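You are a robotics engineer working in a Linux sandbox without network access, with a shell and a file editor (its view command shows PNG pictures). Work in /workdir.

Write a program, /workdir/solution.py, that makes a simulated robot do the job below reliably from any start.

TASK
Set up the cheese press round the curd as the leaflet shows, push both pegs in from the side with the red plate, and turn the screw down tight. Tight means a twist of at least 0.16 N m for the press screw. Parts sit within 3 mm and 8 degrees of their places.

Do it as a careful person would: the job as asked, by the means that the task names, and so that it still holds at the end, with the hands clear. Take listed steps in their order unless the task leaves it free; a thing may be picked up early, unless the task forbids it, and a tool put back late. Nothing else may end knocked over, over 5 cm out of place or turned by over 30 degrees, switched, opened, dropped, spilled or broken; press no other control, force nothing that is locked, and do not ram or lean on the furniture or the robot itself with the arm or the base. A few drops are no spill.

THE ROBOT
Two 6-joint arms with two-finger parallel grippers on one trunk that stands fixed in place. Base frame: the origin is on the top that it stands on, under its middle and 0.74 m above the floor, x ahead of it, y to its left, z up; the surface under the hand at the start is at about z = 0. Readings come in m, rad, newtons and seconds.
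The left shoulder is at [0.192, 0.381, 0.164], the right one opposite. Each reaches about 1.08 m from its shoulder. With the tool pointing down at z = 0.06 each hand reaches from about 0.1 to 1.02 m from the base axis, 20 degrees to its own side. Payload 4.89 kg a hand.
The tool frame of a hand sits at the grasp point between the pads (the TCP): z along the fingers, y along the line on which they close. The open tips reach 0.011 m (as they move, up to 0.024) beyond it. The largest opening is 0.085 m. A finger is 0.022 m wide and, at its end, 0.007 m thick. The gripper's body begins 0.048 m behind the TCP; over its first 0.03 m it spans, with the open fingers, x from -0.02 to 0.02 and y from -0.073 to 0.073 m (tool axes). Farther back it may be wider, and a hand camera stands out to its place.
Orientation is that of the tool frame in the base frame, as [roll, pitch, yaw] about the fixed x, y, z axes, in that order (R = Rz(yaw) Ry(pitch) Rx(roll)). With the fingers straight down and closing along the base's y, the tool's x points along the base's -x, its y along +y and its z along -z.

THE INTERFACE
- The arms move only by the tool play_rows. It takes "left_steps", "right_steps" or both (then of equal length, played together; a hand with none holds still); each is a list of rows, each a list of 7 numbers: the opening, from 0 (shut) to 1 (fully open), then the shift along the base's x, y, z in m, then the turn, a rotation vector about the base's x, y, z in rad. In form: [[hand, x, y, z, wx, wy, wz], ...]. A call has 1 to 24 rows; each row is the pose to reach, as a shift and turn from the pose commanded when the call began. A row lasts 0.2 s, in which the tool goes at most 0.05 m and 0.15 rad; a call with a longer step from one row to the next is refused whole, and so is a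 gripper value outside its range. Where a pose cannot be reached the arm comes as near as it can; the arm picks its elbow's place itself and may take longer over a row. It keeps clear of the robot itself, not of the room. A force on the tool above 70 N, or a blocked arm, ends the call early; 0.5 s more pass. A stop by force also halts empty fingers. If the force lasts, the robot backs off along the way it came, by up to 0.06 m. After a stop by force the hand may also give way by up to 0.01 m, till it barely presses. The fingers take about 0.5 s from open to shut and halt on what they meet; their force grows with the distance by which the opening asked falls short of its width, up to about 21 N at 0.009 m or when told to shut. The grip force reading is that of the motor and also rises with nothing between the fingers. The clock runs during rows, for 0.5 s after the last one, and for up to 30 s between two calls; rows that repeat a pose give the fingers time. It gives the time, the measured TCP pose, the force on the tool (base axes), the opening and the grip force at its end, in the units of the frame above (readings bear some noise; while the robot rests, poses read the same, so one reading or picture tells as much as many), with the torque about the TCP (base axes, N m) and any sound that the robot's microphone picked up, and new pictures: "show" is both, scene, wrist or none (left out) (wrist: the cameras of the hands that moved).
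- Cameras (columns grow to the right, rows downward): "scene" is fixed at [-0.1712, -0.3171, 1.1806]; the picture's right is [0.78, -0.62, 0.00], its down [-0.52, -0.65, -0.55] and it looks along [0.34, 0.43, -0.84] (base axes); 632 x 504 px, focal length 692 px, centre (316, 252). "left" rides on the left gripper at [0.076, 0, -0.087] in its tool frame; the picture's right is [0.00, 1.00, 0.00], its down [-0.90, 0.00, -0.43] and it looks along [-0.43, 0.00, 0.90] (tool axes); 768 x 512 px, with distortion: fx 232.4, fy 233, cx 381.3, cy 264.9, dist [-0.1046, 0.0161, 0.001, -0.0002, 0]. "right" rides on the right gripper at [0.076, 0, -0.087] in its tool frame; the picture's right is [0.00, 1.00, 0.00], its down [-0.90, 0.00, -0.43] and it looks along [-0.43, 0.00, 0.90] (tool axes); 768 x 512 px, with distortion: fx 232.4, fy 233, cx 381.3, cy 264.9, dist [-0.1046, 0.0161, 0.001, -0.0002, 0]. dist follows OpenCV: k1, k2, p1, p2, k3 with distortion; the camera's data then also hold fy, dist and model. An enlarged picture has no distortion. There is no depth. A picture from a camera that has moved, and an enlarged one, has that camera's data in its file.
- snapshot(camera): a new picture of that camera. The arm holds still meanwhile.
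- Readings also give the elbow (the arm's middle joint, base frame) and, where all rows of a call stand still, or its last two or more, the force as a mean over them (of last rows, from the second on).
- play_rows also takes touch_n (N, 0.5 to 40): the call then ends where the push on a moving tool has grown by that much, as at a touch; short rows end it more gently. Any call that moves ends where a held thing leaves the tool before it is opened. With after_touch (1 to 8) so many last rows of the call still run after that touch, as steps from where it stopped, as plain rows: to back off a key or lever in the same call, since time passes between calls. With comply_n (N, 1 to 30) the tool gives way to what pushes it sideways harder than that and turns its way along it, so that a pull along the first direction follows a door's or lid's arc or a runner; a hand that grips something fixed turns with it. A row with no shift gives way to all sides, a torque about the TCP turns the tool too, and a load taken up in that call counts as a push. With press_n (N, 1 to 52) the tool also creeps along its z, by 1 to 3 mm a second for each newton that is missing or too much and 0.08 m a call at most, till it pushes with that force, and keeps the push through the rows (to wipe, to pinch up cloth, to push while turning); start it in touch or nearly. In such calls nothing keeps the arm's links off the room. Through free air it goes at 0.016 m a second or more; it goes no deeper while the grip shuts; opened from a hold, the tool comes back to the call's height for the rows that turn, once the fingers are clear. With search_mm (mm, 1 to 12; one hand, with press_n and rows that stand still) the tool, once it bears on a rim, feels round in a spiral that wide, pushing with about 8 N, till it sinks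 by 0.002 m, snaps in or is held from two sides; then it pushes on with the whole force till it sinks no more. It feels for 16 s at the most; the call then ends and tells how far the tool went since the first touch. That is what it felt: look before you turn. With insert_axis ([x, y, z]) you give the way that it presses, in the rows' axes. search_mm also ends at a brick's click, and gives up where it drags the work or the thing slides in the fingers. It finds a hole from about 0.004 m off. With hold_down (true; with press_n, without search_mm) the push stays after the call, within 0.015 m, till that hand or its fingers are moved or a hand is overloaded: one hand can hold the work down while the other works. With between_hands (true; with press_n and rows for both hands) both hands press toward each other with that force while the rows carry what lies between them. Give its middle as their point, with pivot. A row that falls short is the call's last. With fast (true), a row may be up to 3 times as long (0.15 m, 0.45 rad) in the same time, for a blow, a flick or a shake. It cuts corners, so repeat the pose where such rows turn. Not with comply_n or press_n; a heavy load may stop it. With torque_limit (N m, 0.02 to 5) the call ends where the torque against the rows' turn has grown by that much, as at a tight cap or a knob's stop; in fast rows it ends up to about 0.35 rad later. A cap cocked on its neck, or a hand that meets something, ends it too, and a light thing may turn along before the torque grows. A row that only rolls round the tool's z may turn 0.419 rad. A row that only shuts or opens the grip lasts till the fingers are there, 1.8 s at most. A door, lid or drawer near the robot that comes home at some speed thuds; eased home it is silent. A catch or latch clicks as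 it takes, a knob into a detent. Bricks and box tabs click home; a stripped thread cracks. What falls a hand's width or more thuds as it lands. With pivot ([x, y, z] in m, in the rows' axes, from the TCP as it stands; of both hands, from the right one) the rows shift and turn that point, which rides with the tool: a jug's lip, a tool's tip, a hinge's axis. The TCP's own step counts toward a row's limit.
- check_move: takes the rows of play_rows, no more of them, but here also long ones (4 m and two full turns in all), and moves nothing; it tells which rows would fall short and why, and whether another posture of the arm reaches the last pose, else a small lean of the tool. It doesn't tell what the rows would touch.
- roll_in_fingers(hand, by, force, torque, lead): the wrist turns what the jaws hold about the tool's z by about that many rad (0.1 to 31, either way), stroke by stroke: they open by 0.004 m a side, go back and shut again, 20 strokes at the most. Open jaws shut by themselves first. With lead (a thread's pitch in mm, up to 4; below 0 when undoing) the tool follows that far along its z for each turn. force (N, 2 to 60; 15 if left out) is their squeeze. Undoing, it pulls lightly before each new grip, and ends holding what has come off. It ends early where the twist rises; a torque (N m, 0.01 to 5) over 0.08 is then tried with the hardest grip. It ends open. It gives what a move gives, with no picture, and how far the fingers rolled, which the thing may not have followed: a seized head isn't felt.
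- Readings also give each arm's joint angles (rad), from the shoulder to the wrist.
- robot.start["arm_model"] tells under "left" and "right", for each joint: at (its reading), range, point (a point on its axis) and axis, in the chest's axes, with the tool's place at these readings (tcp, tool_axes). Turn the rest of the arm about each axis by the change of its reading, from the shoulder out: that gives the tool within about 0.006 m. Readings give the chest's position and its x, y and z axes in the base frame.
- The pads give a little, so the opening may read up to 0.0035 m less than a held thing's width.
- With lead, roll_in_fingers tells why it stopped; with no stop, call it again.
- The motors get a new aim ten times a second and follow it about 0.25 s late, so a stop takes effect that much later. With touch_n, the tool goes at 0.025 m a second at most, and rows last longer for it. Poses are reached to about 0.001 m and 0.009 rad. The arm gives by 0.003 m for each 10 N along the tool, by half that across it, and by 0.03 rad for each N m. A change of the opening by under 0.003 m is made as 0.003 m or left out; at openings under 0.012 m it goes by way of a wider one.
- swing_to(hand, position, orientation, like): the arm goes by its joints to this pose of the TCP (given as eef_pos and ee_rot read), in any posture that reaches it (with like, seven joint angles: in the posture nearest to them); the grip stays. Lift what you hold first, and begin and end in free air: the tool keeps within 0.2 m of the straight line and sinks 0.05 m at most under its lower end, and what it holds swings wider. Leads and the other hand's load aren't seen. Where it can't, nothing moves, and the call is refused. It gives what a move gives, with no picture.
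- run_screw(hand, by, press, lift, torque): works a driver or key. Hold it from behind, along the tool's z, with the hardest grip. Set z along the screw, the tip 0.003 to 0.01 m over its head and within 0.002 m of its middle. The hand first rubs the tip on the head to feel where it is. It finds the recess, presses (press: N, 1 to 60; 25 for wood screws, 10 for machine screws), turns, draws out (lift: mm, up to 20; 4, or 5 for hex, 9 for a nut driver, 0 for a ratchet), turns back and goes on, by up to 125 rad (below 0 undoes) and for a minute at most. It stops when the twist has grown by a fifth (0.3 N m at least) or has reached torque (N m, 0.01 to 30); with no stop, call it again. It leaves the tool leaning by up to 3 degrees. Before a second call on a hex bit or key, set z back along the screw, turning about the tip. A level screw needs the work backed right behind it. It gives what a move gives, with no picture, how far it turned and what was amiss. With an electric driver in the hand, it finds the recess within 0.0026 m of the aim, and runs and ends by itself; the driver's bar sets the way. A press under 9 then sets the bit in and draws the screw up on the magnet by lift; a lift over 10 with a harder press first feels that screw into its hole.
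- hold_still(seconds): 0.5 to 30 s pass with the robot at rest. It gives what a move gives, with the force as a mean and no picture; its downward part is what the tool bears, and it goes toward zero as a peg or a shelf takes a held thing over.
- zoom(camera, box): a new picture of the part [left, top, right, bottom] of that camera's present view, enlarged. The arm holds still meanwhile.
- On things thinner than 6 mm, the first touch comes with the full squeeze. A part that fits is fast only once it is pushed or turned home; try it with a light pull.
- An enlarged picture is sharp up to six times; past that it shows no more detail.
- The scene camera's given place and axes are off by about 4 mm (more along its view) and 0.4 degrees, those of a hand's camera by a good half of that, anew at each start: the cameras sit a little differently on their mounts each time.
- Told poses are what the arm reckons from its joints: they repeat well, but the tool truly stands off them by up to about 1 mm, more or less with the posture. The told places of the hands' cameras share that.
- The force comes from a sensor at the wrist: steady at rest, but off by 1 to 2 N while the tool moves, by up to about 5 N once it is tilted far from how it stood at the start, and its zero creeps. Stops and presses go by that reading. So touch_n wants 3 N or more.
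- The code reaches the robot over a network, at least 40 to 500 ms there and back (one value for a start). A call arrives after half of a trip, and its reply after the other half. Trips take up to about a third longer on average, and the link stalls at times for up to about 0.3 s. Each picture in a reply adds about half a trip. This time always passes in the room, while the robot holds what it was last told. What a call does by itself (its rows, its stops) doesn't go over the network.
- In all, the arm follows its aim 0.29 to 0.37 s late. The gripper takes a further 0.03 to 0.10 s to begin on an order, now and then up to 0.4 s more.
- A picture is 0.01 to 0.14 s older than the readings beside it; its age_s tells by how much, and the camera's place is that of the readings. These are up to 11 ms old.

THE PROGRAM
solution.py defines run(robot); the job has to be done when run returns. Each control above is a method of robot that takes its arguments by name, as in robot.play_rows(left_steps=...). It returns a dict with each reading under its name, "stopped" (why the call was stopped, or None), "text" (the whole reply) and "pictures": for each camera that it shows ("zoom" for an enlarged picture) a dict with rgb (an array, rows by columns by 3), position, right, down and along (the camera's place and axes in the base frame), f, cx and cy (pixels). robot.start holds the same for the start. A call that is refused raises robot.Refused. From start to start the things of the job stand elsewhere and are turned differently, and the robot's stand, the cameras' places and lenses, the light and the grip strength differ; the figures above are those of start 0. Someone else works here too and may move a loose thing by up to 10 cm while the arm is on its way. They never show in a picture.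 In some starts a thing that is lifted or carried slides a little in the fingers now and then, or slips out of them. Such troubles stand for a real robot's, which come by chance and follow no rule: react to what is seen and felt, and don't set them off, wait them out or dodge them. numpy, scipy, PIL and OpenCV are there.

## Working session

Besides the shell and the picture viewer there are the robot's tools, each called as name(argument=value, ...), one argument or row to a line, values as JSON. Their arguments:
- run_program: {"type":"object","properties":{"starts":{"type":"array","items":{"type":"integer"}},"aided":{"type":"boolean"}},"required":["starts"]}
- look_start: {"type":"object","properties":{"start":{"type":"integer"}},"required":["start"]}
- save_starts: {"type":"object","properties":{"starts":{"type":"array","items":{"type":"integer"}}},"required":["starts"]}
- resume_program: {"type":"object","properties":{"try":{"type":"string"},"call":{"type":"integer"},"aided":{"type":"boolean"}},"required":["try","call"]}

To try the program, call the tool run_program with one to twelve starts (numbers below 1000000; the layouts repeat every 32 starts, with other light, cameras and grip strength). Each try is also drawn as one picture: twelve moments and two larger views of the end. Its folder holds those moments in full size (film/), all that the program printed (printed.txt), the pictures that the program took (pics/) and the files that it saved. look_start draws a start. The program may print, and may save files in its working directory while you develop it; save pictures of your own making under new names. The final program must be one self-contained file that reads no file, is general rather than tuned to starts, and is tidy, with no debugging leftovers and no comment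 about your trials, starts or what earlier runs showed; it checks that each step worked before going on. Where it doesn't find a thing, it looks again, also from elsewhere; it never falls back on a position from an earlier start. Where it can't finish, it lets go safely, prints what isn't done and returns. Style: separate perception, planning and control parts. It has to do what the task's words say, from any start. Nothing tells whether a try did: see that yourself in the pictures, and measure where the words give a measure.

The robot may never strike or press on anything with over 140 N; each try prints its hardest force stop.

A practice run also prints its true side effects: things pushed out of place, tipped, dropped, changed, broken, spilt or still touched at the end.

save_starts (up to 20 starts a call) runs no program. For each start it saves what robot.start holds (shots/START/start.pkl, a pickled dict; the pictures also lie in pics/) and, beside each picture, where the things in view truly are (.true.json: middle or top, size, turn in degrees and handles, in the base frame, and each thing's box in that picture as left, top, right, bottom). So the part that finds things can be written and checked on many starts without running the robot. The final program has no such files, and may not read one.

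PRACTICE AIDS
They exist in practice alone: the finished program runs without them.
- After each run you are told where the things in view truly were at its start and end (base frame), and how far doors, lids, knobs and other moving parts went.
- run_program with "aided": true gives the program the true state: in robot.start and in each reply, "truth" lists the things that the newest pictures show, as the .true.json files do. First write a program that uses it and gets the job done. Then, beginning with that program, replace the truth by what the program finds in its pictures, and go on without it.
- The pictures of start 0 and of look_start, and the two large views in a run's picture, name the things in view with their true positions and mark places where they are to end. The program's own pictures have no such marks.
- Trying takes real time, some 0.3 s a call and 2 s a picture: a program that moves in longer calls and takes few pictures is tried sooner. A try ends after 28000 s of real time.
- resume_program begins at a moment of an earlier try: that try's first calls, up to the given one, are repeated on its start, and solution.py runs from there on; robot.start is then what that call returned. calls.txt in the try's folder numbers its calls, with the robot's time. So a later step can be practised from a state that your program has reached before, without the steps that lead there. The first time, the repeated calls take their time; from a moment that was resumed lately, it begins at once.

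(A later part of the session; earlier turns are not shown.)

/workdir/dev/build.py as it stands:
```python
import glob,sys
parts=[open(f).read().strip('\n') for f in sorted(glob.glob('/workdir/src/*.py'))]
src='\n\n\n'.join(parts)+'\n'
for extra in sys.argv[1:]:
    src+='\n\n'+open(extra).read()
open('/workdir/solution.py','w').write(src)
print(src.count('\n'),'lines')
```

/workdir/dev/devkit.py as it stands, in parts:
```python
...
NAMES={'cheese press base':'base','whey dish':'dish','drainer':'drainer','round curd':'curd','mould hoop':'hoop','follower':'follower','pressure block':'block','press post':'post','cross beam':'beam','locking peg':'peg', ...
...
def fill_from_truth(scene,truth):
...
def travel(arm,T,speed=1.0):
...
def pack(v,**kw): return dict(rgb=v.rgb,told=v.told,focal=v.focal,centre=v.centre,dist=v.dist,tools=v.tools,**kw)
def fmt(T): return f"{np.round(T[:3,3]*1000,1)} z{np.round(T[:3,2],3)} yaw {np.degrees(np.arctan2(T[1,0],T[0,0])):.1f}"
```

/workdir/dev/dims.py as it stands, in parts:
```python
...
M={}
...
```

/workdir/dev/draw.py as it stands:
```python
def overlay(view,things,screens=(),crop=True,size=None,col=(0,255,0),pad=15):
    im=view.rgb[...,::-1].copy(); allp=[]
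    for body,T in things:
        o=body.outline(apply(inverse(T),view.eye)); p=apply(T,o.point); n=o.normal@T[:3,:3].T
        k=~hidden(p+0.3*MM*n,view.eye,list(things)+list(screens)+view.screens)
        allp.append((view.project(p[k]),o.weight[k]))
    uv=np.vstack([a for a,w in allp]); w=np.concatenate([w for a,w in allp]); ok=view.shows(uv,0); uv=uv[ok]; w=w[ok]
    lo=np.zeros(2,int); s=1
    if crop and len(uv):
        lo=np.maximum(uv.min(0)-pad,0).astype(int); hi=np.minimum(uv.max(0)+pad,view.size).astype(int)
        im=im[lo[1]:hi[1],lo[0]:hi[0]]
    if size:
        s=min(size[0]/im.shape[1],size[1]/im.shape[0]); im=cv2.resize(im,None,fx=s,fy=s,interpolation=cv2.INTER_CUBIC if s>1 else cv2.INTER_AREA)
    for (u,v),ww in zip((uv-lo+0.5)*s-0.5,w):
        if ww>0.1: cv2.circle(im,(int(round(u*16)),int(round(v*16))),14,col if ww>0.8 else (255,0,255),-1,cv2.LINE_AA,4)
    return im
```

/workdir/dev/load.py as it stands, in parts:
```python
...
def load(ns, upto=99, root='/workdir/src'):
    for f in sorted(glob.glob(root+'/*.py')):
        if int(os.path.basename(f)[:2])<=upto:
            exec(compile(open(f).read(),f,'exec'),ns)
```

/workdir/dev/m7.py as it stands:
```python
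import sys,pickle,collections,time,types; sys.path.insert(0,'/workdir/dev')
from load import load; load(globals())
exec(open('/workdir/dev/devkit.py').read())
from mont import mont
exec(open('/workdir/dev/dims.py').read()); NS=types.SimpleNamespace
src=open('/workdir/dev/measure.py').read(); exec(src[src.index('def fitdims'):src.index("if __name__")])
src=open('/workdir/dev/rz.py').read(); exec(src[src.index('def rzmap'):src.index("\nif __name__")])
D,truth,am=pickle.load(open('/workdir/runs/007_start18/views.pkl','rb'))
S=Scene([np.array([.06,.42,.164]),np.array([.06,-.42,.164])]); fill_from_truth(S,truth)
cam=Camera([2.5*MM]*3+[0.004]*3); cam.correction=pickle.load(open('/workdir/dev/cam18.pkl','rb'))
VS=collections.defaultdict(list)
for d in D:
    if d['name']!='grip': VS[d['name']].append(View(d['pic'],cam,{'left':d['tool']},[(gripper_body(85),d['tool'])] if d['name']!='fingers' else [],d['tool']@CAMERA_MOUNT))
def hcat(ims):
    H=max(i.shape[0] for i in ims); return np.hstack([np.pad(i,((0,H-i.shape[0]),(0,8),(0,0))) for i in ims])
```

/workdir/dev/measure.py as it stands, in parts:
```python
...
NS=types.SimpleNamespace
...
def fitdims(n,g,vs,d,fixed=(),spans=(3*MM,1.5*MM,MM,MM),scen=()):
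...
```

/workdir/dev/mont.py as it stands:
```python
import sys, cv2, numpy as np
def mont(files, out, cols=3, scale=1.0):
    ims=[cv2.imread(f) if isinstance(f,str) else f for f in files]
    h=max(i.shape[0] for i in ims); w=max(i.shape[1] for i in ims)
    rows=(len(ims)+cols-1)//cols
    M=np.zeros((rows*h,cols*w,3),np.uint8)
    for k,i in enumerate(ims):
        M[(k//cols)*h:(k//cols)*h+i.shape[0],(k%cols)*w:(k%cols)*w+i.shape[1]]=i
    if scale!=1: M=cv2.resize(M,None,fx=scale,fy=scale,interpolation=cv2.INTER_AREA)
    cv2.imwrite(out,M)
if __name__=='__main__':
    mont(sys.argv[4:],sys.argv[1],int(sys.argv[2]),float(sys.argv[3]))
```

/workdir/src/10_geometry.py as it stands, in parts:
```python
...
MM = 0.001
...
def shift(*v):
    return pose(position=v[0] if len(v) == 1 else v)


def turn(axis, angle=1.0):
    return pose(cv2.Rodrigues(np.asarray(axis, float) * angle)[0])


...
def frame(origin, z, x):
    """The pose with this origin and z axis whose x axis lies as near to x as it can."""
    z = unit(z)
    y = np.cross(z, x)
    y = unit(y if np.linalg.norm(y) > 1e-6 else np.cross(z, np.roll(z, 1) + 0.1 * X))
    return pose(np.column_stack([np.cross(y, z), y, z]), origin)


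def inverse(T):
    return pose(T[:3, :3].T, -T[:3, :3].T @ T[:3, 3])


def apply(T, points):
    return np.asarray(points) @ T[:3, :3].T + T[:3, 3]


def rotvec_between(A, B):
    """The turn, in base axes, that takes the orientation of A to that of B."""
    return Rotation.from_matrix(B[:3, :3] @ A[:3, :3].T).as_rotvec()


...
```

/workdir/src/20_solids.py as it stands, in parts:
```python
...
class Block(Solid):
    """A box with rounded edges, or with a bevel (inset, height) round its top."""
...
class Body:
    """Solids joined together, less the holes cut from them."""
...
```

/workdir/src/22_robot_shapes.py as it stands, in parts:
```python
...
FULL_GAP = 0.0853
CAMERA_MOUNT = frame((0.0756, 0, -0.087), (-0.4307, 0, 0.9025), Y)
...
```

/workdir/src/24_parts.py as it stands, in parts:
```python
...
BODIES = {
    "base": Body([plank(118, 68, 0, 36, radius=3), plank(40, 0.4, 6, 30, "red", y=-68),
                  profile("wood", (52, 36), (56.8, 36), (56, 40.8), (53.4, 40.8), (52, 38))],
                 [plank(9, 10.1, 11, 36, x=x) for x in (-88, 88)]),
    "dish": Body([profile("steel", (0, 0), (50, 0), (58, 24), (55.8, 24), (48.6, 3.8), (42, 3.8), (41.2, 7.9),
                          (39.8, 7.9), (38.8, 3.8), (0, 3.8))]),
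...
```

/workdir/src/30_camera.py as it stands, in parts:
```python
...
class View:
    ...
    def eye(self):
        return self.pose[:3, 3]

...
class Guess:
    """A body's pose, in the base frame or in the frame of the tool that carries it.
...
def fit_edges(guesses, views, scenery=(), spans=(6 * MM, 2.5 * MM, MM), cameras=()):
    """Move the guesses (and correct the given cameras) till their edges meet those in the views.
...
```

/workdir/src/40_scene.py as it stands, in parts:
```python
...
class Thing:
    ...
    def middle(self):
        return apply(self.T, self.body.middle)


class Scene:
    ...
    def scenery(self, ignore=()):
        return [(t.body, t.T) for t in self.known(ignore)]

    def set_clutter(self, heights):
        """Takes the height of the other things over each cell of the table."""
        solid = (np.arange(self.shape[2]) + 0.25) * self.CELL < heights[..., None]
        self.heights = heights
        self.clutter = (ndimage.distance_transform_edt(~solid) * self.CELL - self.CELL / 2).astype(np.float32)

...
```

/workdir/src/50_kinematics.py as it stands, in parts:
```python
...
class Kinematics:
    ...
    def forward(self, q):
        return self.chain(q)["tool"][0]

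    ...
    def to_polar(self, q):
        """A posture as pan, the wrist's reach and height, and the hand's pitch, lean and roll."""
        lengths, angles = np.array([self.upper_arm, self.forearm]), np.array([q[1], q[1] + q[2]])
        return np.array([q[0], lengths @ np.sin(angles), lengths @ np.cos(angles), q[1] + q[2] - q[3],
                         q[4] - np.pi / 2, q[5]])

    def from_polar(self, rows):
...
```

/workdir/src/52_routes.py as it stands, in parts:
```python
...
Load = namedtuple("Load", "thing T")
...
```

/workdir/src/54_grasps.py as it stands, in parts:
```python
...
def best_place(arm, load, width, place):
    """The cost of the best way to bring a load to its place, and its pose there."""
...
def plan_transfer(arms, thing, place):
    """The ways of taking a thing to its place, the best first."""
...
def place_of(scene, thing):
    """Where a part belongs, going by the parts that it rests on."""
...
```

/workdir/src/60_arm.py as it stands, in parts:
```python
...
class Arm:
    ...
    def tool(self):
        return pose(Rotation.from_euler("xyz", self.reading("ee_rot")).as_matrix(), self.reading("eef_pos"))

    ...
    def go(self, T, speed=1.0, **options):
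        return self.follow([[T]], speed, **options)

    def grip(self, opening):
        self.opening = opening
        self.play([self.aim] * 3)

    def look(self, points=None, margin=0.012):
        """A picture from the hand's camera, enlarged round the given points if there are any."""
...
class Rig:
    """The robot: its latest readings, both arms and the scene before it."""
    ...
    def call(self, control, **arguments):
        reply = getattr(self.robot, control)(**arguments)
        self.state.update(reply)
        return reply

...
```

```bash
cd /workdir && cat > dev/expkit.py <<'EOF'
SAVED=[]
def keep(v,name,things=()):
    n=len(SAVED); SAVED.append(pack(v,name=name,corr=v.camera.correction.copy(),things=[(k,T) for k,T in things]))
    pickle.dump(SAVED[-1],open(f'view{n:03d}.pkl','wb'))
    try: cv2.imwrite(f'ov{n:03d}_{name}.png',overlay(v,[(BODIES[k],T) for k,T in things],crop=False) if things else v.rgb[...,::-1])
    except Exception as e: print('ov',e)
def corners(body,T): return apply(T,np.array(list(itertools.product(*zip(body.low,body.high)))))
def park(arm):
    k=arm.kinematics
    p=k.to_polar(arm.joints)
    if p[0]<-0.6 and p[2]>0.3: return
    for pan in (-1.0,-1.4,-0.7):
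        q=k.from_polar(np.array([[pan,0.33,0.42,0,0,0]]))[0]
        if travel(arm,k.forward(q)): return
    print('cannot park',arm.name)
def viewpoint(target,dist,tilt,az,yaw,pitch=0.33):
    d=np.array([np.cos(az)*np.sin(tilt),np.sin(az)*np.sin(tilt),np.cos(tilt)])
    return frame(target+dist*d,-d,[np.cos(yaw),np.sin(yaw),0])@turn(X,-pitch)@inverse(CAMERA_MOUNT)
def resting(thing,xy=0.01):
    spin=0.2 if thing.kind in('base','post','beam','peg','screw') else 1e-4
    return Guess(thing.body,thing.T,[xy,xy,0.7*MM,0.004,0.004,spin],pivot=shift(*thing.middle[:2],thing.T[2,3]))
def calibrate(rig,arm):
    S=rig.scene; base=S['base']; park(arm.other); vs=[]
    head=np.arctan2(*(base.middle-arm.kinematics.base)[1::-1])
    for dist,tilt,az,yaw in ((0.27,0.05,0,-1.57+1.5),(0.3,0.55,-1.6,-1.57),(0.27,0.05,0,-1.57-1.5),(0.3,0.55,1.6,-1.57)):
        if travel(arm,viewpoint(base.middle,dist,tilt,az+head,yaw+head)): vs.append(arm.look(corners(base.body,base.T),0.005))
    g=resting(base); fit_edges([g],vs,S.scenery([base]),spans=(6*MM,3*MM,1.5*MM,MM),cameras=[arm.camera]); base.T=g.T
    print('cal',arm.name,len(vs),'sup %.2f'%g.support,fmt(g.T),np.round(arm.camera.correction[:3,3]*1000,2),np.round(rotvec_between(np.eye(4),arm.camera.correction)*1000,2))
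def st(arm,tag):
    s=arm.rig.state
    print(f"[{s['clock']:.1f}] {tag}: stop={s['stopped']} gap={arm.gap*1000:.1f} gf={s[arm.name+'_grasp_force']} F={s[arm.name+'_force']} M={s[arm.name+'_moment']} pos={np.round(arm.tool[:3,3]*1000,1)}",*[l for l in s['text'].split('\n') if not l.startswith(('left','right','chest','clock','truth'))][:3])
def tr(rig,name):
    r=rig.robot.snapshot(camera=rig.active.name); return [(t['centre'],t['yaw'],t['tilt']) for t in r.get('truth',[]) if NAMES.get(t['name'])==name.split()[0]]
def observe(arm,thing,tag):
    S=arm.rig.scene; v=arm.look(corners(thing.body,thing.T),0.008); g=resting(thing)
    fit_edges([g],[v],S.scenery([thing])); print('  see',thing.name,'sup %.2f'%g.support,'moved',np.round(g.moved*1000,1)); thing.T=g.T
    keep(v,tag,[(thing.kind,g.T)]); return v
def held_guess(arm,k=1.0):
    return Guess(arm.load.thing.body,arm.load.T,np.array([2*MM,0.5*MM,1*MM,0.008,0.04,0.02])*k,pivot=shift(0,0,0.01),carrier=arm.name)
def inhand(arm,tag,targets=(),k=1.0,extra=None):
    S=arm.rig.scene; t=arm.load.thing; pts=[corners(t.body,arm.tool@arm.load.T)]+[corners(x.body,x.T) for x in targets]
    v=arm.look(np.vstack(pts) if extra is None else extra,0.004); g=held_guess(arm,k); gs=[resting(x,0.003) for x in targets]
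    fit_edges([g]+gs,[v],S.scenery([t]+list(targets)),spans=(4*MM,2*MM,MM))
    print('  held',t.name,'sup %.2f'%g.support,'moved',np.round(g.moved*1000,1),*[f"| {x.name} {h.support:.2f} {np.round(h.moved*1000,1)}" for x,h in zip(targets,gs)])
    arm.load=Load(t,g.T)
    for x,h in zip(targets,gs): x.T=h.T
    keep(v,tag,[(t.kind,arm.tool@g.T)]+[(x.kind,x.T) for x in targets])
def pick(rig,thing,P):
    arm=P.arm; rig.active=arm; park(arm.other); G=P.grasp
    rel=inverse(thing.T)@P.tool
    arm.opening=G.gap; arm.grip(G.gap)
    assert travel(arm,P.tool@shift(0,0,-STANDOFF)),'no route'
    observe(arm,thing,thing.kind+'_pre')
    arm.go(thing.T@rel@shift(0,0,-0.03),0.4); observe(arm,thing,thing.kind+'_near')
    arm.go(thing.T@rel,0.3,touch_n=6); st(arm,'at grasp')
    T=inverse(arm.tool)@thing.T
    arm.grip(G.opening); st(arm,'shut')
    arm.load=Load(thing,T); thing.T=None
    arm.go(shift(0,0,0.06)@arm.aim,0.4); st(arm,'lifted')
    inhand(arm,thing.kind+'_held')
def aim_for(arm,place,sym,back):
    return shift(-back*place.way)@place.T@sym@inverse(arm.load.T)
def release(arm,play,back=STANDOFF):
    t=arm.load.thing; t.T=arm.tool@arm.load.T; arm.load=None
    arm.grip(min(arm.gap+2*play,FULL_GAP)); st(arm,'opened'); arm.go(arm.aim@shift(0,0,-back),0.3)
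def carry(rig,arm,targets,width):
    S=rig.scene; thing=arm.load.thing; place=place_of(S,thing)
    c,goal=best_place(arm,arm.load,width,place)
    if goal is None: print('NO PLACE'); goal=place.T
    sym=inverse(place.T)@goal
    assert travel(arm,aim_for(arm,place,sym,place.entry+0.02),0.7),'no route'
    inhand(arm,thing.kind+'_over',targets); place=place_of(S,thing)
    arm.go(aim_for(arm,place,sym,place.entry),0.3)
    inhand(arm,thing.kind+'_low',targets,0.5); place=place_of(S,thing)
    return place,sym
def off(arm,place,sym): 
    E=inverse(place.T@sym)@arm.tool@arm.load.T
    return f"off {np.round(E[:3,3]*1000,2)} rot {np.round(rotvec_between(np.eye(4),E)*1000,1)}"
def stack(rig,name,targets):
    S=rig.scene; thing=S[name]; P=plan_transfer(rig.arms if not hasattr(rig,'only') else [rig.only],thing,place_of(S,thing))[0]; arm=P.arm
    print('==',name,arm.name,'%.2f'%P.cost); pick(rig,thing,P)
    place,sym=carry(rig,arm,[S[t] for t in targets],P.grasp.width)
    arm.go(aim_for(arm,place,sym,place.entry-0.003),0.3); print('  ',off(arm,place,sym))
    arm.go(aim_for(arm,place,sym,-0.012),0.1,touch_n=4); st(arm,'down'); print('  ',off(arm,place,sym))
    release(arm,place.play); observe(arm,thing,thing.kind+'_set'); print('   truth',tr(rig,name),'goal',np.round(apply(place.T,thing.body.middle),4))
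EOF
cat > dev/exp4.py <<'EOF'
def run(robot):
    rig=Rig(robot); S=rig.scene; fill_from_truth(S,robot.start['truth']); L,R=rig.arms; rig.only=L
    calibrate(rig,L)
    stack(rig,'dish',['base']); stack(rig,'drainer',['dish'])
    stack(rig,'curd',['drainer']); stack(rig,'hoop',['curd','drainer']); stack(rig,'follower',['hoop']); stack(rig,'block',['follower'])
EOF
python dev/build.py dev/devkit.py dev/expkit.py dev/exp4.py
```

```text
1367 lines
```

run_program(
  starts=[14],
  aided=true,
)

```text
start 14: the program crashed; ended at 149 s after 89 calls; force stops 0; side effects: none; picture: runs/008_start14/film.png
truly, at the start (base frame, m): cheese press base middle [0.337, 0.225, 0.021], turned -87.0 degrees; press post middle [0.466, 0.157, 0.096], turned 36.0 degrees; locking peg middle [0.34, -0.135, 0.006], turned 83.0 degrees; press post middle [0.365, 0.045, 0.096], turned -63.0 degrees; locking peg middle [0.553, -0.17, 0.006], turned -63.0 degrees; whey dish middle [0.248, 0.421, 0.012], turned -89.0 degrees; drainer middle [0.276, 0.573, 0.009], turned 68.0 degrees; round curd middle [0.55, 0.586, 0.018], turned -52.0 degrees; mould hoop middle [0.448, 0.413, 0.026], turned 99.0 degrees; follower middle [0.268, 0.041, 0.017], turned 97.0 degrees; pressure block middle [0.126, 0.028, 0.013], turned 142.0 degrees; cross beam middle [0.123, 0.174, 0.015], turned 44.0 degrees; press screw middle [0.293, -0.038, 0.016], turned -82.0 degrees; post holder middle [0.445, -0.04, 0.017], turned -90.0 degrees; leaflet middle [0.615, 0.283, 0.133], turned -89.0 degrees; curd saucer middle [0.41, 0.535, 0.004], turned -90.0 degrees
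truly, at the end (base frame, m): cheese press base middle [0.337, 0.225, 0.021], turned -87.0 degrees; press post middle [0.466, 0.157, 0.096], turned 36.0 degrees; locking peg middle [0.34, -0.135, 0.006], turned 83.0 degrees; press post middle [0.365, 0.045, 0.096], turned -63.0 degrees; locking peg middle [0.553, -0.17, 0.006], turned -63.0 degrees; whey dish middle [0.338, 0.225, 0.048], turned 167.0 degrees; drainer middle [0.338, 0.225, 0.049], turned -87.0 degrees; round curd middle [0.559, 0.592, 0.018], turned -57.0 degrees; mould hoop middle [0.338, 0.225, 0.071], turned 62.0 degrees; follower middle [0.268, 0.041, 0.017], turned 97.0 degrees; pressure block middle [0.126, 0.028, 0.013], turned 142.0 degrees; cross beam middle [0.123, 0.174, 0.015], turned 44.0 degrees; press screw middle [0.293, -0.038, 0.016], turned -82.0 degrees; leaflet middle [0.615, 0.283, 0.133], turned -89.0 degrees; post holder middle [0.445, -0.04, 0.017], turned -90.0 degrees; garden board middle [0.38, -0.615, 0.011], turned -90.0 degrees
 [([0.559, 0.592, 0.018], -57.0, 0)] goal [0.3384 0.2253 0.0623]
== hoop left 0.85
  see hoop sup 0.96 moved [ 0.3 -0.3  0.2  0.2  1.   0. ]
  see hoop sup 0.94 moved [ 0.1 -0.4 -0.3  0.1  0.1 -0. ]
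[132.2] at grasp: stop=None gap=85.0 gf=0.1 F=[0.3, 0.1, 0.7] M=[-0.01, 0.04, 0.0] pos=[448.2 411.9  41.6]
[134.0] shut: stop=None gap=67.0 gf=34.6 F=[0.1, 0.6, 0.6] M=[-0.06, 0.01, 0.0] pos=[448.2 411.9  41.7]
[135.8] lifted: stop=None gap=67.0 gf=34.6 F=[-0.3, 0.0, -1.3] M=[0.0, -0.03, 0.0] pos=[448.4 412.  101.8]
  held hoop sup 0.91 moved [ 0.3 -0.9  0.1  0.3 -0.9  0.5]
  held hoop sup 0.90 moved [ 0.1 -0.  -0.1 -0.2 -0.5  0. ] | curd 0.76 [-4.8  0.6  0.  -0.2 -0.1 -0. ] | drainer 0.88 [-0.2 -0.7 -0.1 -0.1 -0.9 -0. ]
  held hoop sup 0.91 moved [ 0.   0.  -0.1 -0.2  1.9 -0. ] | curd 0.76 [-0.1 -0.1  0.   0.1  0.1  0. ] | drainer 0.92 [ 0.1  0.1 -0.1 -0.1 -0.7 -0. ]
   off [ 0.24  0.16 39.22] rot [1.  2.2 5.5]
[145.1] down: stop=stopped in row 11 (left hand): the force on the tool changed by as much as was asked; the commanded pose now lies on the row's line, as far along as the tool got gap=67.0 gf=34.7 F=[-0.1, 0.2, 1.5] M=[-0.02, -0.01, 0.01] pos=[338.1 225.4  86.6] stopped in row 11 (left hand): the force on the tool changed by as much as was asked; the commanded pose now lies on the row's line, as far along as the tool got
   off [-0.01  0.25  0.82] rot [2.5 0.6 5.5]
[146.7] opened: stop=None gap=74.9 gf=0.0 F=[0.0, 0.3, 0.2] M=[-0.05, 0.01, 0.01] pos=[338.1 225.4  86.6]
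  see hoop sup 0.89 moved [0.1 0.1 0.5 1.  3.6 0. ]
   truth [([0.338, 0.225, 0.071], 62.0, 0)] goal [0.3382 0.2247 0.07  ]
Traceback (most recent call last):
  File "solution.py", line 1367, in run
    stack(rig,'curd',['drainer']); stack(rig,'hoop',['curd','drainer']); stack(rig,'follower',['hoop']); stack(rig,'block',['follower'])
                                                                         ~~~~~^^^^^^^^^^^^^^^^^^^^^^^^^
  File "solution.py", line 1355, in stack
    S=rig.scene; thing=S[name]; P=plan_transfer(rig.arms if not hasattr(rig,'only') else [rig.only],thing,place_of(S,thing))[0]; arm=P.arm
                                  ~~~~~~~~~~~~~~~~~~~~~~~~~~~~~~~~~~~~~~~~~~~~~~~~~~~~~~~~~~~~~~~~~~~~~~~~~~~~~~~~~~~~~~~~~~^^^
IndexError: list index out of range
```

```bash
cd /workdir && cut -c1-260 runs/008_start14/printed.txt | head -48; python dev/mont.py viz/a.png 5 0.4 runs/008_start14/ov*.png
```

```text
cal left 4 sup 0.88 [ 3.376e+02  2.251e+02 -1.000e-01] z[-0.001 -0.001  1.   ] yaw -87.9 [0.18 0.62 1.23] [-3.26 -2.25  8.5 ]
== dish left 1.41
  see dish sup 0.80 moved [ 0.7  0.3 -0.4  0.6  1.5 -0. ]
  see dish sup 0.83 moved [ 0.  -0.  -0.1  0.2  0.1 -0. ]
[40.8] at grasp: stop=None gap=17.3 gf=0.0 F=[-0.4, -0.3, 0.0] M=[0.03, -0.04, 0.0] pos=[301.3 391.9  33.4]
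[42.4] shut: stop=None gap=4.7 gf=32.6 F=[0.1, -0.4, 0.2] M=[0.05, 0.05, 0.02] pos=[301.3 391.8  33.6]
[44.2] lifted: stop=None gap=4.7 gf=32.6 F=[0.1, 0.2, -2.1] M=[-0.04, 0.01, 0.02] pos=[301.4 391.6  93.6]
  held dish sup 0.79 moved [-0.1 -1.7 -0.2 18.5  1.4  1.4]
  held dish sup 0.72 moved [-0.1 -0.1 -0.1  4.9  6.9  0.8] | base 0.84 [ 0.2 -0.5  0.1  0.4 -4.3  2.1]
  held dish sup 0.76 moved [-0.  -0.  -0.   1.   0.4  0.1] | base 0.80 [ 0.6  0.5 -0.2 -2.2 -2.2 -2.8]
   off [ 0.52 -0.27  9.09] rot [-2.   2.6 -2.8]
[53.7] down: stop=stopped in row 5 (left hand): the force on the tool changed by as much as was asked; the commanded pose now lies on the row's line, as far along as the tool got gap=4.7 gf=33.1 F=[-0.5, -0.6, 0.5] M=[0.03, -0.07, -0.02] pos=[297.1 182.2  69.5
   off [0.18 0.36 0.06] rot [-5.1  3.3 -2.8]
[55.3] opened: stop=None gap=10.8 gf=0.1 F=[-0.1, -0.4, 0.0] M=[0.03, 0.0, 0.0] pos=[297.1 182.3  69.6]
  see dish sup 0.79 moved [ 0.2 -0.2 -0.6 -0.9  5.5  0. ]
   truth [([0.338, 0.225, 0.048], 167.0, 0)] goal [0.338  0.225  0.0478]
== drainer left 1.93
  see drainer sup 0.95 moved [ 0.3 -0.3 -0.6  1.1 -0.7 -0. ]
  see drainer sup 0.94 moved [0.1 0.1 0.  1.  0.2 0. ]
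[68.9] at grasp: stop=None gap=85.3 gf=0.1 F=[-0.9, 0.0, -0.2] M=[0.0, -0.13, 0.0] pos=[276.9 573.3  21.8]
[70.5] shut: stop=None gap=74.5 gf=34.3 F=[-0.5, -0.3, -0.2] M=[0.06, -0.08, 0.0] pos=[276.9 573.2  22. ]
[72.2] lifted: stop=None gap=74.5 gf=35.0 F=[-0.3, 0.5, -1.0] M=[-0.06, -0.05, -0.01] pos=[276.8 573.   81.8]
  held drainer sup 0.95 moved [-0.  -0.9  0.3 -0.3 -1.3 -1. ]
  held drainer sup 0.94 moved [-0.   0.   0.1  0.8  0.3  0. ] | dish 0.93 [-0.6  1.   0.3 -1.2  0.7 -0. ]
  held drainer sup 0.95 moved [ 0.   0.   0.  -0.4  0.9  0. ] | dish 0.95 [ 0.2 -0.1  0.1 -1.1  0.6 -0. ]
   off [-0.3   0.44 23.13] rot [-6.9  3.8  1.9]
[85.5] down: stop=stopped in row 8 (left hand): the force on the tool changed by as much as was asked; the commanded pose now lies on the row's line, as far along as the tool got gap=74.5 gf=34.9 F=[-0.3, 0.1, 0.9] M=[-0.02, -0.12, 0.0] pos=[338.7 224.9  61.8]
   off [-0.31  0.48 -0.37] rot [-6.9  3.8  1.9]
[87.0] opened: stop=None gap=77.8 gf=0.1 F=[-0.4, 0.5, -0.1] M=[-0.08, -0.06, 0.01] pos=[338.6 224.9  61.8]
  see drainer sup 0.94 moved [-0.3  0.6  0.3 -2.7 -0.5 -0. ]
   truth [([0.338, 0.226, 0.049], -88.0, 0)] goal [0.3375 0.2253 0.0484]
== curd left 1.40
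  see curd sup 0.90 moved [ 0.9 -0.5 -0.1  0.2  0.2 -0. ]
  see curd sup 0.90 moved [ 0.1 -0.1 -0.1  0.2  0.1 -0. ]
[102.8] at grasp: stop=None gap=80.6 gf=0.1 F=[0.0, 0.7, 0.2] M=[-0.1, 0.0, 0.0] pos=[550.5 586.   35.3]
[104.4] shut: stop=None gap=54.0 gf=0.8 F=[0.1, 0.1, 0.6] M=[-0.05, 0.01, 0.01] pos=[550.5 586.   35.5]
[106.2] lifted: stop=None gap=54.0 gf=0.8 F=[-0.7, 0.2, -1.8] M=[-0.04, -0.11, -0.02] pos=[550.3 585.6  95.5]
  held curd sup 0.58 moved [-1.2  0.2  0.5  2.  25.1 -0.4]
  held curd sup 0.57 moved [ 4.1  0.1  0.   0.1 15.9 -0. ] | drainer 0.92 [ 0.4 -0.6 -0.3  0.5 -2.8 -0. ]
  held curd sup 0.61 moved [ 0.1 -0.  -0.   0.1 -4.3 -0.1] | drainer 0.92 [ 0.3 -0.4  0.1  0.5 -2.4 -0. ]
   off [ 0.09 -0.21 19.02] rot [3.3 2.7 0.2]
[119.0] down: stop=stopped in row 7 (left hand): the force on the tool changed by as much as was asked; the commanded pose now lies on the row's line, as far along as the tool got gap=53.6 gf=0.1 F=[0.0, -0.1, 0.8] M=[0.02, -0.11, 0.0] pos=[340.3 226.1  77.2] 
   off [-0.4  -0.18 -3.19] rot [5.3 4.7 0.3]
[120.5] opened: stop=None gap=61.6 gf=0.0 F=[-0.2, 0.0, -0.4] M=[-0.01, -0.03, 0.0] pos=[340.3 226.1  77.2]
  see curd sup 0.62 moved [-7.2  1.9  0.  -0.3 -0.1 -0. ]
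   truth [([0.559, 0.592, 0.018], -57.0, 0)] goal [0.3384 0.2253 0.0623]
== hoop left 0.85
  see hoop sup 0.96 moved [ 0.3 -0.3  0.2  0.2  1.   0. ]
```

View /workdir/viz/a.png

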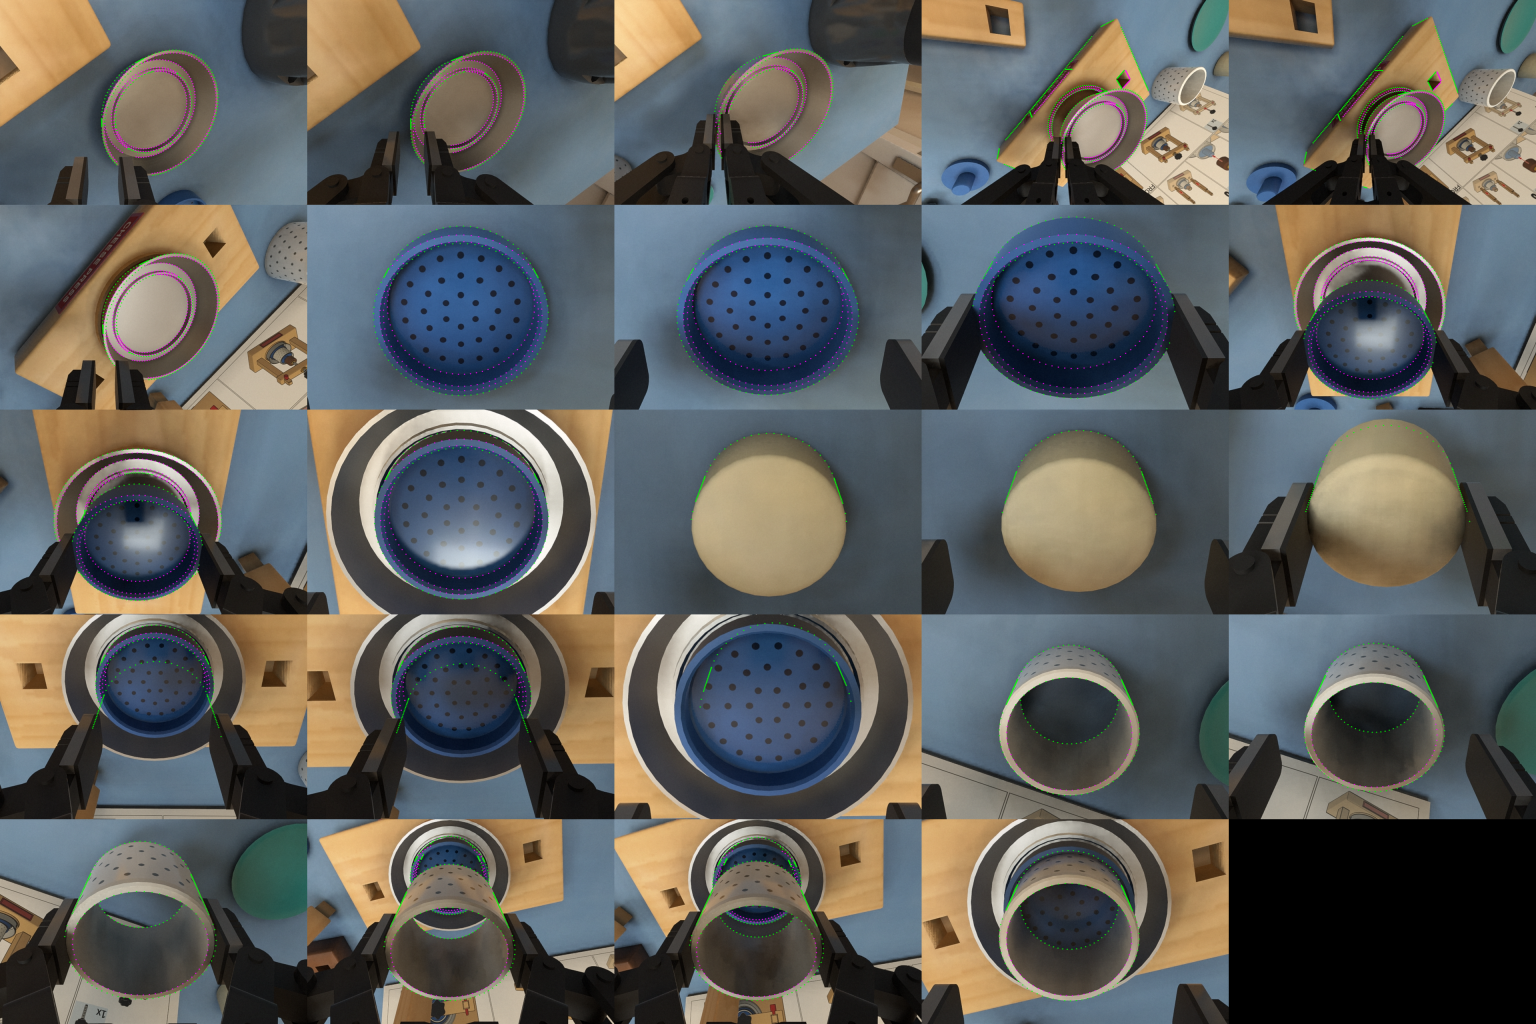

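```bash
cd /workdir && cut -c1-150 runs/008_start14/calls.txt | sed -n '1,12p;48,68p'; ls runs/008_start14 | head -8
```

```text
1 6.8 s play_rows
2 11.6 s play_rows
3 11.7 s zoom
4 15.6 s play_rows
5 15.7 s zoom
6 21.0 s play_rows
7 25.6 s play_rows
8 25.7 s zoom
9 29.8 s play_rows
10 29.9 s zoom
11 32.7 s play_rows
12 36.5 s play_rows
48 89.3 s zoom
49 89.5 s snapshot
50 91.6 s play_rows
51 97.2 s play_rows
52 98.6 s play_rows
53 98.7 s zoom
54 100.4 s play_rows
55 100.5 s zoom
56 102.8 s play_rows
57 104.4 s play_rows
58 106.2 s play_rows
59 106.3 s zoom
60 112.3 s play_rows
61 113.9 s play_rows
62 113.9 s zoom
63 115.5 s play_rows
64 115.6 s zoom
65 116.9 s play_rows
66 119.0 s play_rows
67 120.5 s play_rows
68 122.7 s play_rows
calls.txt
film
film.png
ov000_dish_pre.png
ov001_dish_near.png
ov002_dish_held.png
ov003_dish_over.png
ov004_dish_low.png
```

```bash
cd /workdir && cat > dev/t.py <<'EOF'
exec(open('/workdir/dev/m7.py').read())
# joint BA on everything, then the pads
gs=[Guess(S[n].body,S[n].T,[.005,.005,.0005,.002,.002,.3 if n=='base' else 1e-4],pivot=shift(*S[n].middle[:2],0)) for n in ('base','dish','drainer','curd','hoop')]
allv=[v for n in ('base','dish','drainer','curd','hoop') for v in VS[n]]
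fit_edges(gs,allv,S.scenery([S[n] for n in ('base','dish','drainer','curd','hoop')]),spans=(3*MM,1.5*MM,MM,MM),cameras=[cam])
print(np.round(cam.correction[:3,3]*1000,2),np.round(rotvec_between(np.eye(4),cam.correction)*1000,2),[fmt(g.T) for g in gs])
M['pads']=(dict(hx=11,yi=42.6,yo=49.9,z0=-27.5,z1=7),lambda d:Body([Block(MM*np.array([-d.hx,d.yi,d.z0]),MM*np.array([d.hx,d.yo,d.z1]),place=turn(Z,a)) for a in (0,np.pi)],spacing=1.5*MM))
fv=VS['fingers']
for v in fv: v.told=CAMERA_MOUNT
d=dict(M['pads'][0]); g=Guess(M['pads'][1](NS(**d)),np.eye(4),[.001,.001,1e-6,.004,1e-6,.004],pivot=np.eye(4))
fitdims('pads',g,fv,d,spans=(2*MM,1.5*MM,MM,0.6*MM,0.5*MM)); print(np.round(g.moved*1000,2))
ims=[]
for v in fv:
    im=overlay(v,[(g.body,g.T)],crop=False)
    ims.append(cv2.resize((255*(im/255.)**0.6).astype(np.uint8),None,fx=2,fy=2)[150:720])
mont(ims,'/workdir/viz/b.png',1)
EOF
time python dev/t.py
```

```text
[-0.27 -0.17 -0.53] [ 0.26 -3.88 -4.02] ['[341.5 120.8   0.5] z[ 0.002 -0.001  1.   ] yaw -92.6', '[249.5 317.9   0.5] z[ 0.001 -0.001  1.   ] yaw -93.0', '[276.6 472.4   0.5] z[0.001 0.    1.   ] yaw -88.0', '[ 3.434e+02  6.016e+02 -1.000e-01] z[0. 0. 1.] yaw -58.0', '[369.5 308.6   0.5] z[ 0.001 -0.001  1.   ] yaw -84.0']
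pads hx=10.86(0.10) yi=42.22(0.37) yo=48.76(0.42) z0=-27.57(0.52) z1=9.46(0.84) sup 0.92 [ 0.0006  0.0001 -0.0091]
[ 0.64  0.11 -0.    0.28  0.   -0.38]
real	0m7.058s
user	0m8.290s
sys	0m0.603s
```

View /workdir/viz/b.png

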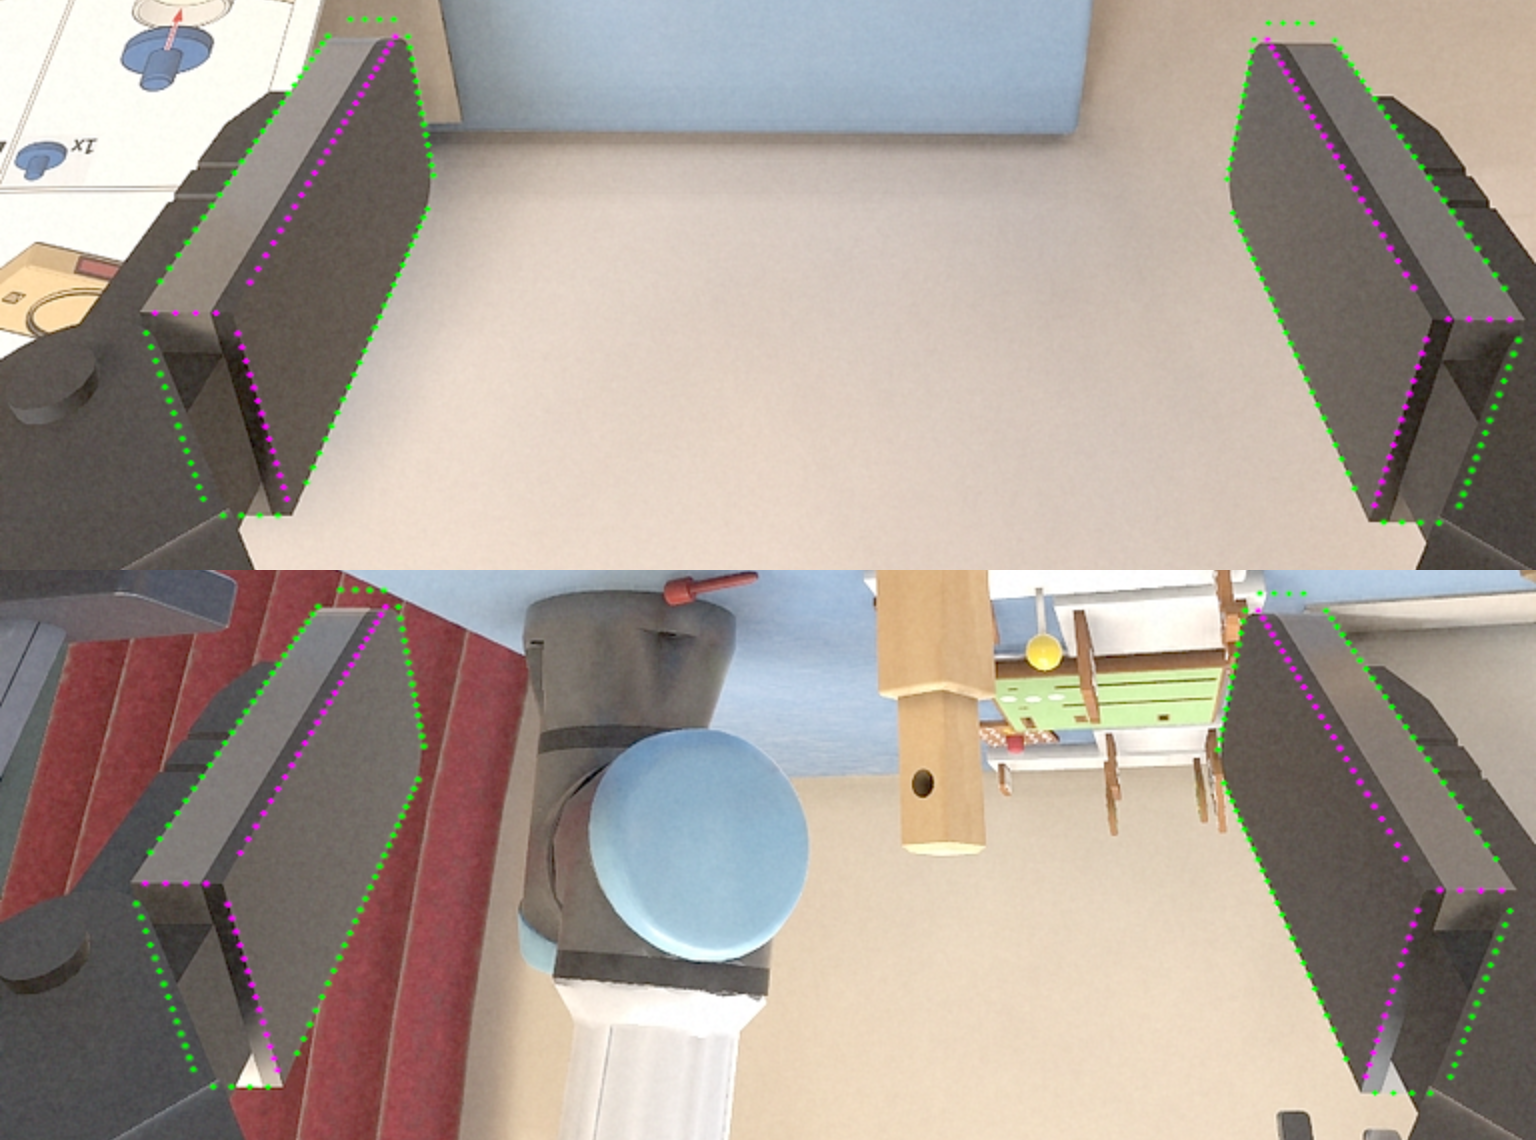

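```bash
cd /workdir && cat >> dev/devkit.py <<'EOF'
class Counted:
    """robot proxy that numbers calls and writes a checkpoint before each"""
    def __init__(self,robot,n=0): self.__dict__.update(robot=robot,n=n,rig=None,Refused=robot.Refused,start=robot.start)
    def __getattr__(self,name):
        f=getattr(self.robot,name)
        def g(**kw):
            if self.rig is not None: pickle.dump(snapshot_state(self.rig),open(f'ck{self.n:03d}.pkl','wb'))
            self.n+=1
            return f(**kw)
        return g
def snapshot_state(rig):
    return dict(things={n:dict((k,v) for k,v in t.__dict__.items() if k!='body') for n,t in rig.scene.things.items()},
        arms=[dict(corr=a.camera.correction,aim=a.aim,opening=a.opening,load=a.load and (a.load.thing.name,*a.load[1:])) for a in rig.arms],
        state={k:v for k,v in rig.state.items() if k not in('pictures','truth')})
def begin(robot,resume=None):
    if resume is None:
        r=Counted(robot); rig=Rig(r); fill_from_truth(rig.scene,robot.start['truth']); start=dict(robot.start)
    else:
        d=f'/workdir/runs/{resume[0]}/'; start,heights=pickle.load(open(d+'first.pkl','rb')); ck=pickle.load(open(d+f'ck{resume[1]:03d}.pkl','rb'))
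        r=Counted(robot,resume[1]); r.start={**ck['state'],**robot.start,'pictures':start['pictures']}; rig=Rig(r); rig.scene.set_clutter(heights)
        for n,t in ck['things'].items(): rig.scene[n].__dict__.update(t)
        for a,c in zip(rig.arms,ck['arms']):
            a.camera.correction=c['corr']; a.aim=c['aim']; a.opening=c['opening']; a.load=c['load'] and Load(rig.scene[c['load'][0]],*c['load'][1:])
    pickle.dump((start,rig.scene.heights),open('first.pkl','wb')); r.rig=rig
    return rig
EOF
python - <<'EOF'
p='/workdir/dev/expkit.py'; s=open(p).read()
a=s.index('def calibrate'); b=s.index('def st(')
s=s[:a]+'''PADS=Body([Block((-0.011,0.04255,-0.027),(0.011,0.04915,0.0104),place=turn(Z,a)) for a in (0,np.pi)],spacing=1.5*MM)
def calibrate(rig,arm):
    S=rig.scene; base=S['base']; park(arm.other); vs=[]
    head=np.arctan2(*(base.middle-arm.kinematics.base)[1::-1])
    for dist,tilt,az,yaw in ((0.27,0.05,0,-1.57+1.5),(0.3,0.55,-1.6,-1.57),(0.27,0.05,0,-1.57-1.5),(0.3,0.55,1.6,-1.57)):
        if travel(arm,viewpoint(base.middle,dist,tilt,az+head,yaw+head)):
            vs.append(arm.look(corners(base.body,base.T),0.005))
            if len(vs) in (1,2): vs.append(arm.look(corners(PADS,arm.tool),0.003)); vs[-1].screens=[]
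            if len(vs)==2: pass
    pads=Guess(PADS,np.eye(4),[0.4*MM,0.1*MM,0.5*MM,0.002,0.002,0.002],pivot=np.eye(4),carrier=arm.name)
    g=resting(base); fit_edges([g,pads],vs,S.scenery([base]),spans=(6*MM,3*MM,1.5*MM,MM,0.6*MM),cameras=[arm.camera]); base.T=g.T
    print('cal',arm.name,len(vs),'sup %.2f %.2f'%(g.support,pads.support),fmt(g.T),np.round(arm.camera.correction[:3,3]*1000,2),np.round(rotvec_between(np.eye(4),arm.camera.correction)*1000,2),np.round(pads.moved*1000,2))
'''+s[b:]
s=s.replace('''print(f"[{s['clock']:.1f}] {tag}: stop={s['stopped']} gap''','''print(f"[{arm.rig.robot.n} {s['clock']:.1f}] {tag}: stop={s['stopped'] and s['stopped'][:90]} gap''').replace("('left','right','chest','clock','truth')","('left','right','chest','clock','truth','stopped')")
open(p,'w').write(s)
EOF
cat > dev/exp4.py <<'EOF'
def run(robot):
    rig=begin(robot); S=rig.scene; L,R=rig.arms; rig.only=L
    calibrate(rig,L)
    stack(rig,'dish',['base']); stack(rig,'drainer',['dish'])
    thing=S['curd']; P=plan_transfer([L],thing,place_of(S,thing))[0]; arm=L; G=P.grasp
    rel=inverse(thing.T)@P.tool; arm.grip(G.gap); travel(arm,P.tool@shift(0,0,-STANDOFF)); observe(arm,thing,'curd')
    arm.go(thing.T@rel,0.3,touch_n=6); st(arm,'at grasp')
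    for g in (54,53,52,51):
        arm.grip(62*MM); arm.grip(g*MM); st(arm,f'shut {g}'); rig.call('hold_still',seconds=1); st(arm,'  held')
    arm.grip(70*MM); arm.go(shift(0,0,0.06)@arm.aim,0.4); observe(arm,thing,'curd'); print(rig.robot.snapshot(camera='left')['truth'])
EOF
python dev/build.py dev/devkit.py dev/expkit.py dev/exp4.py
```

```text
1402 lines
```

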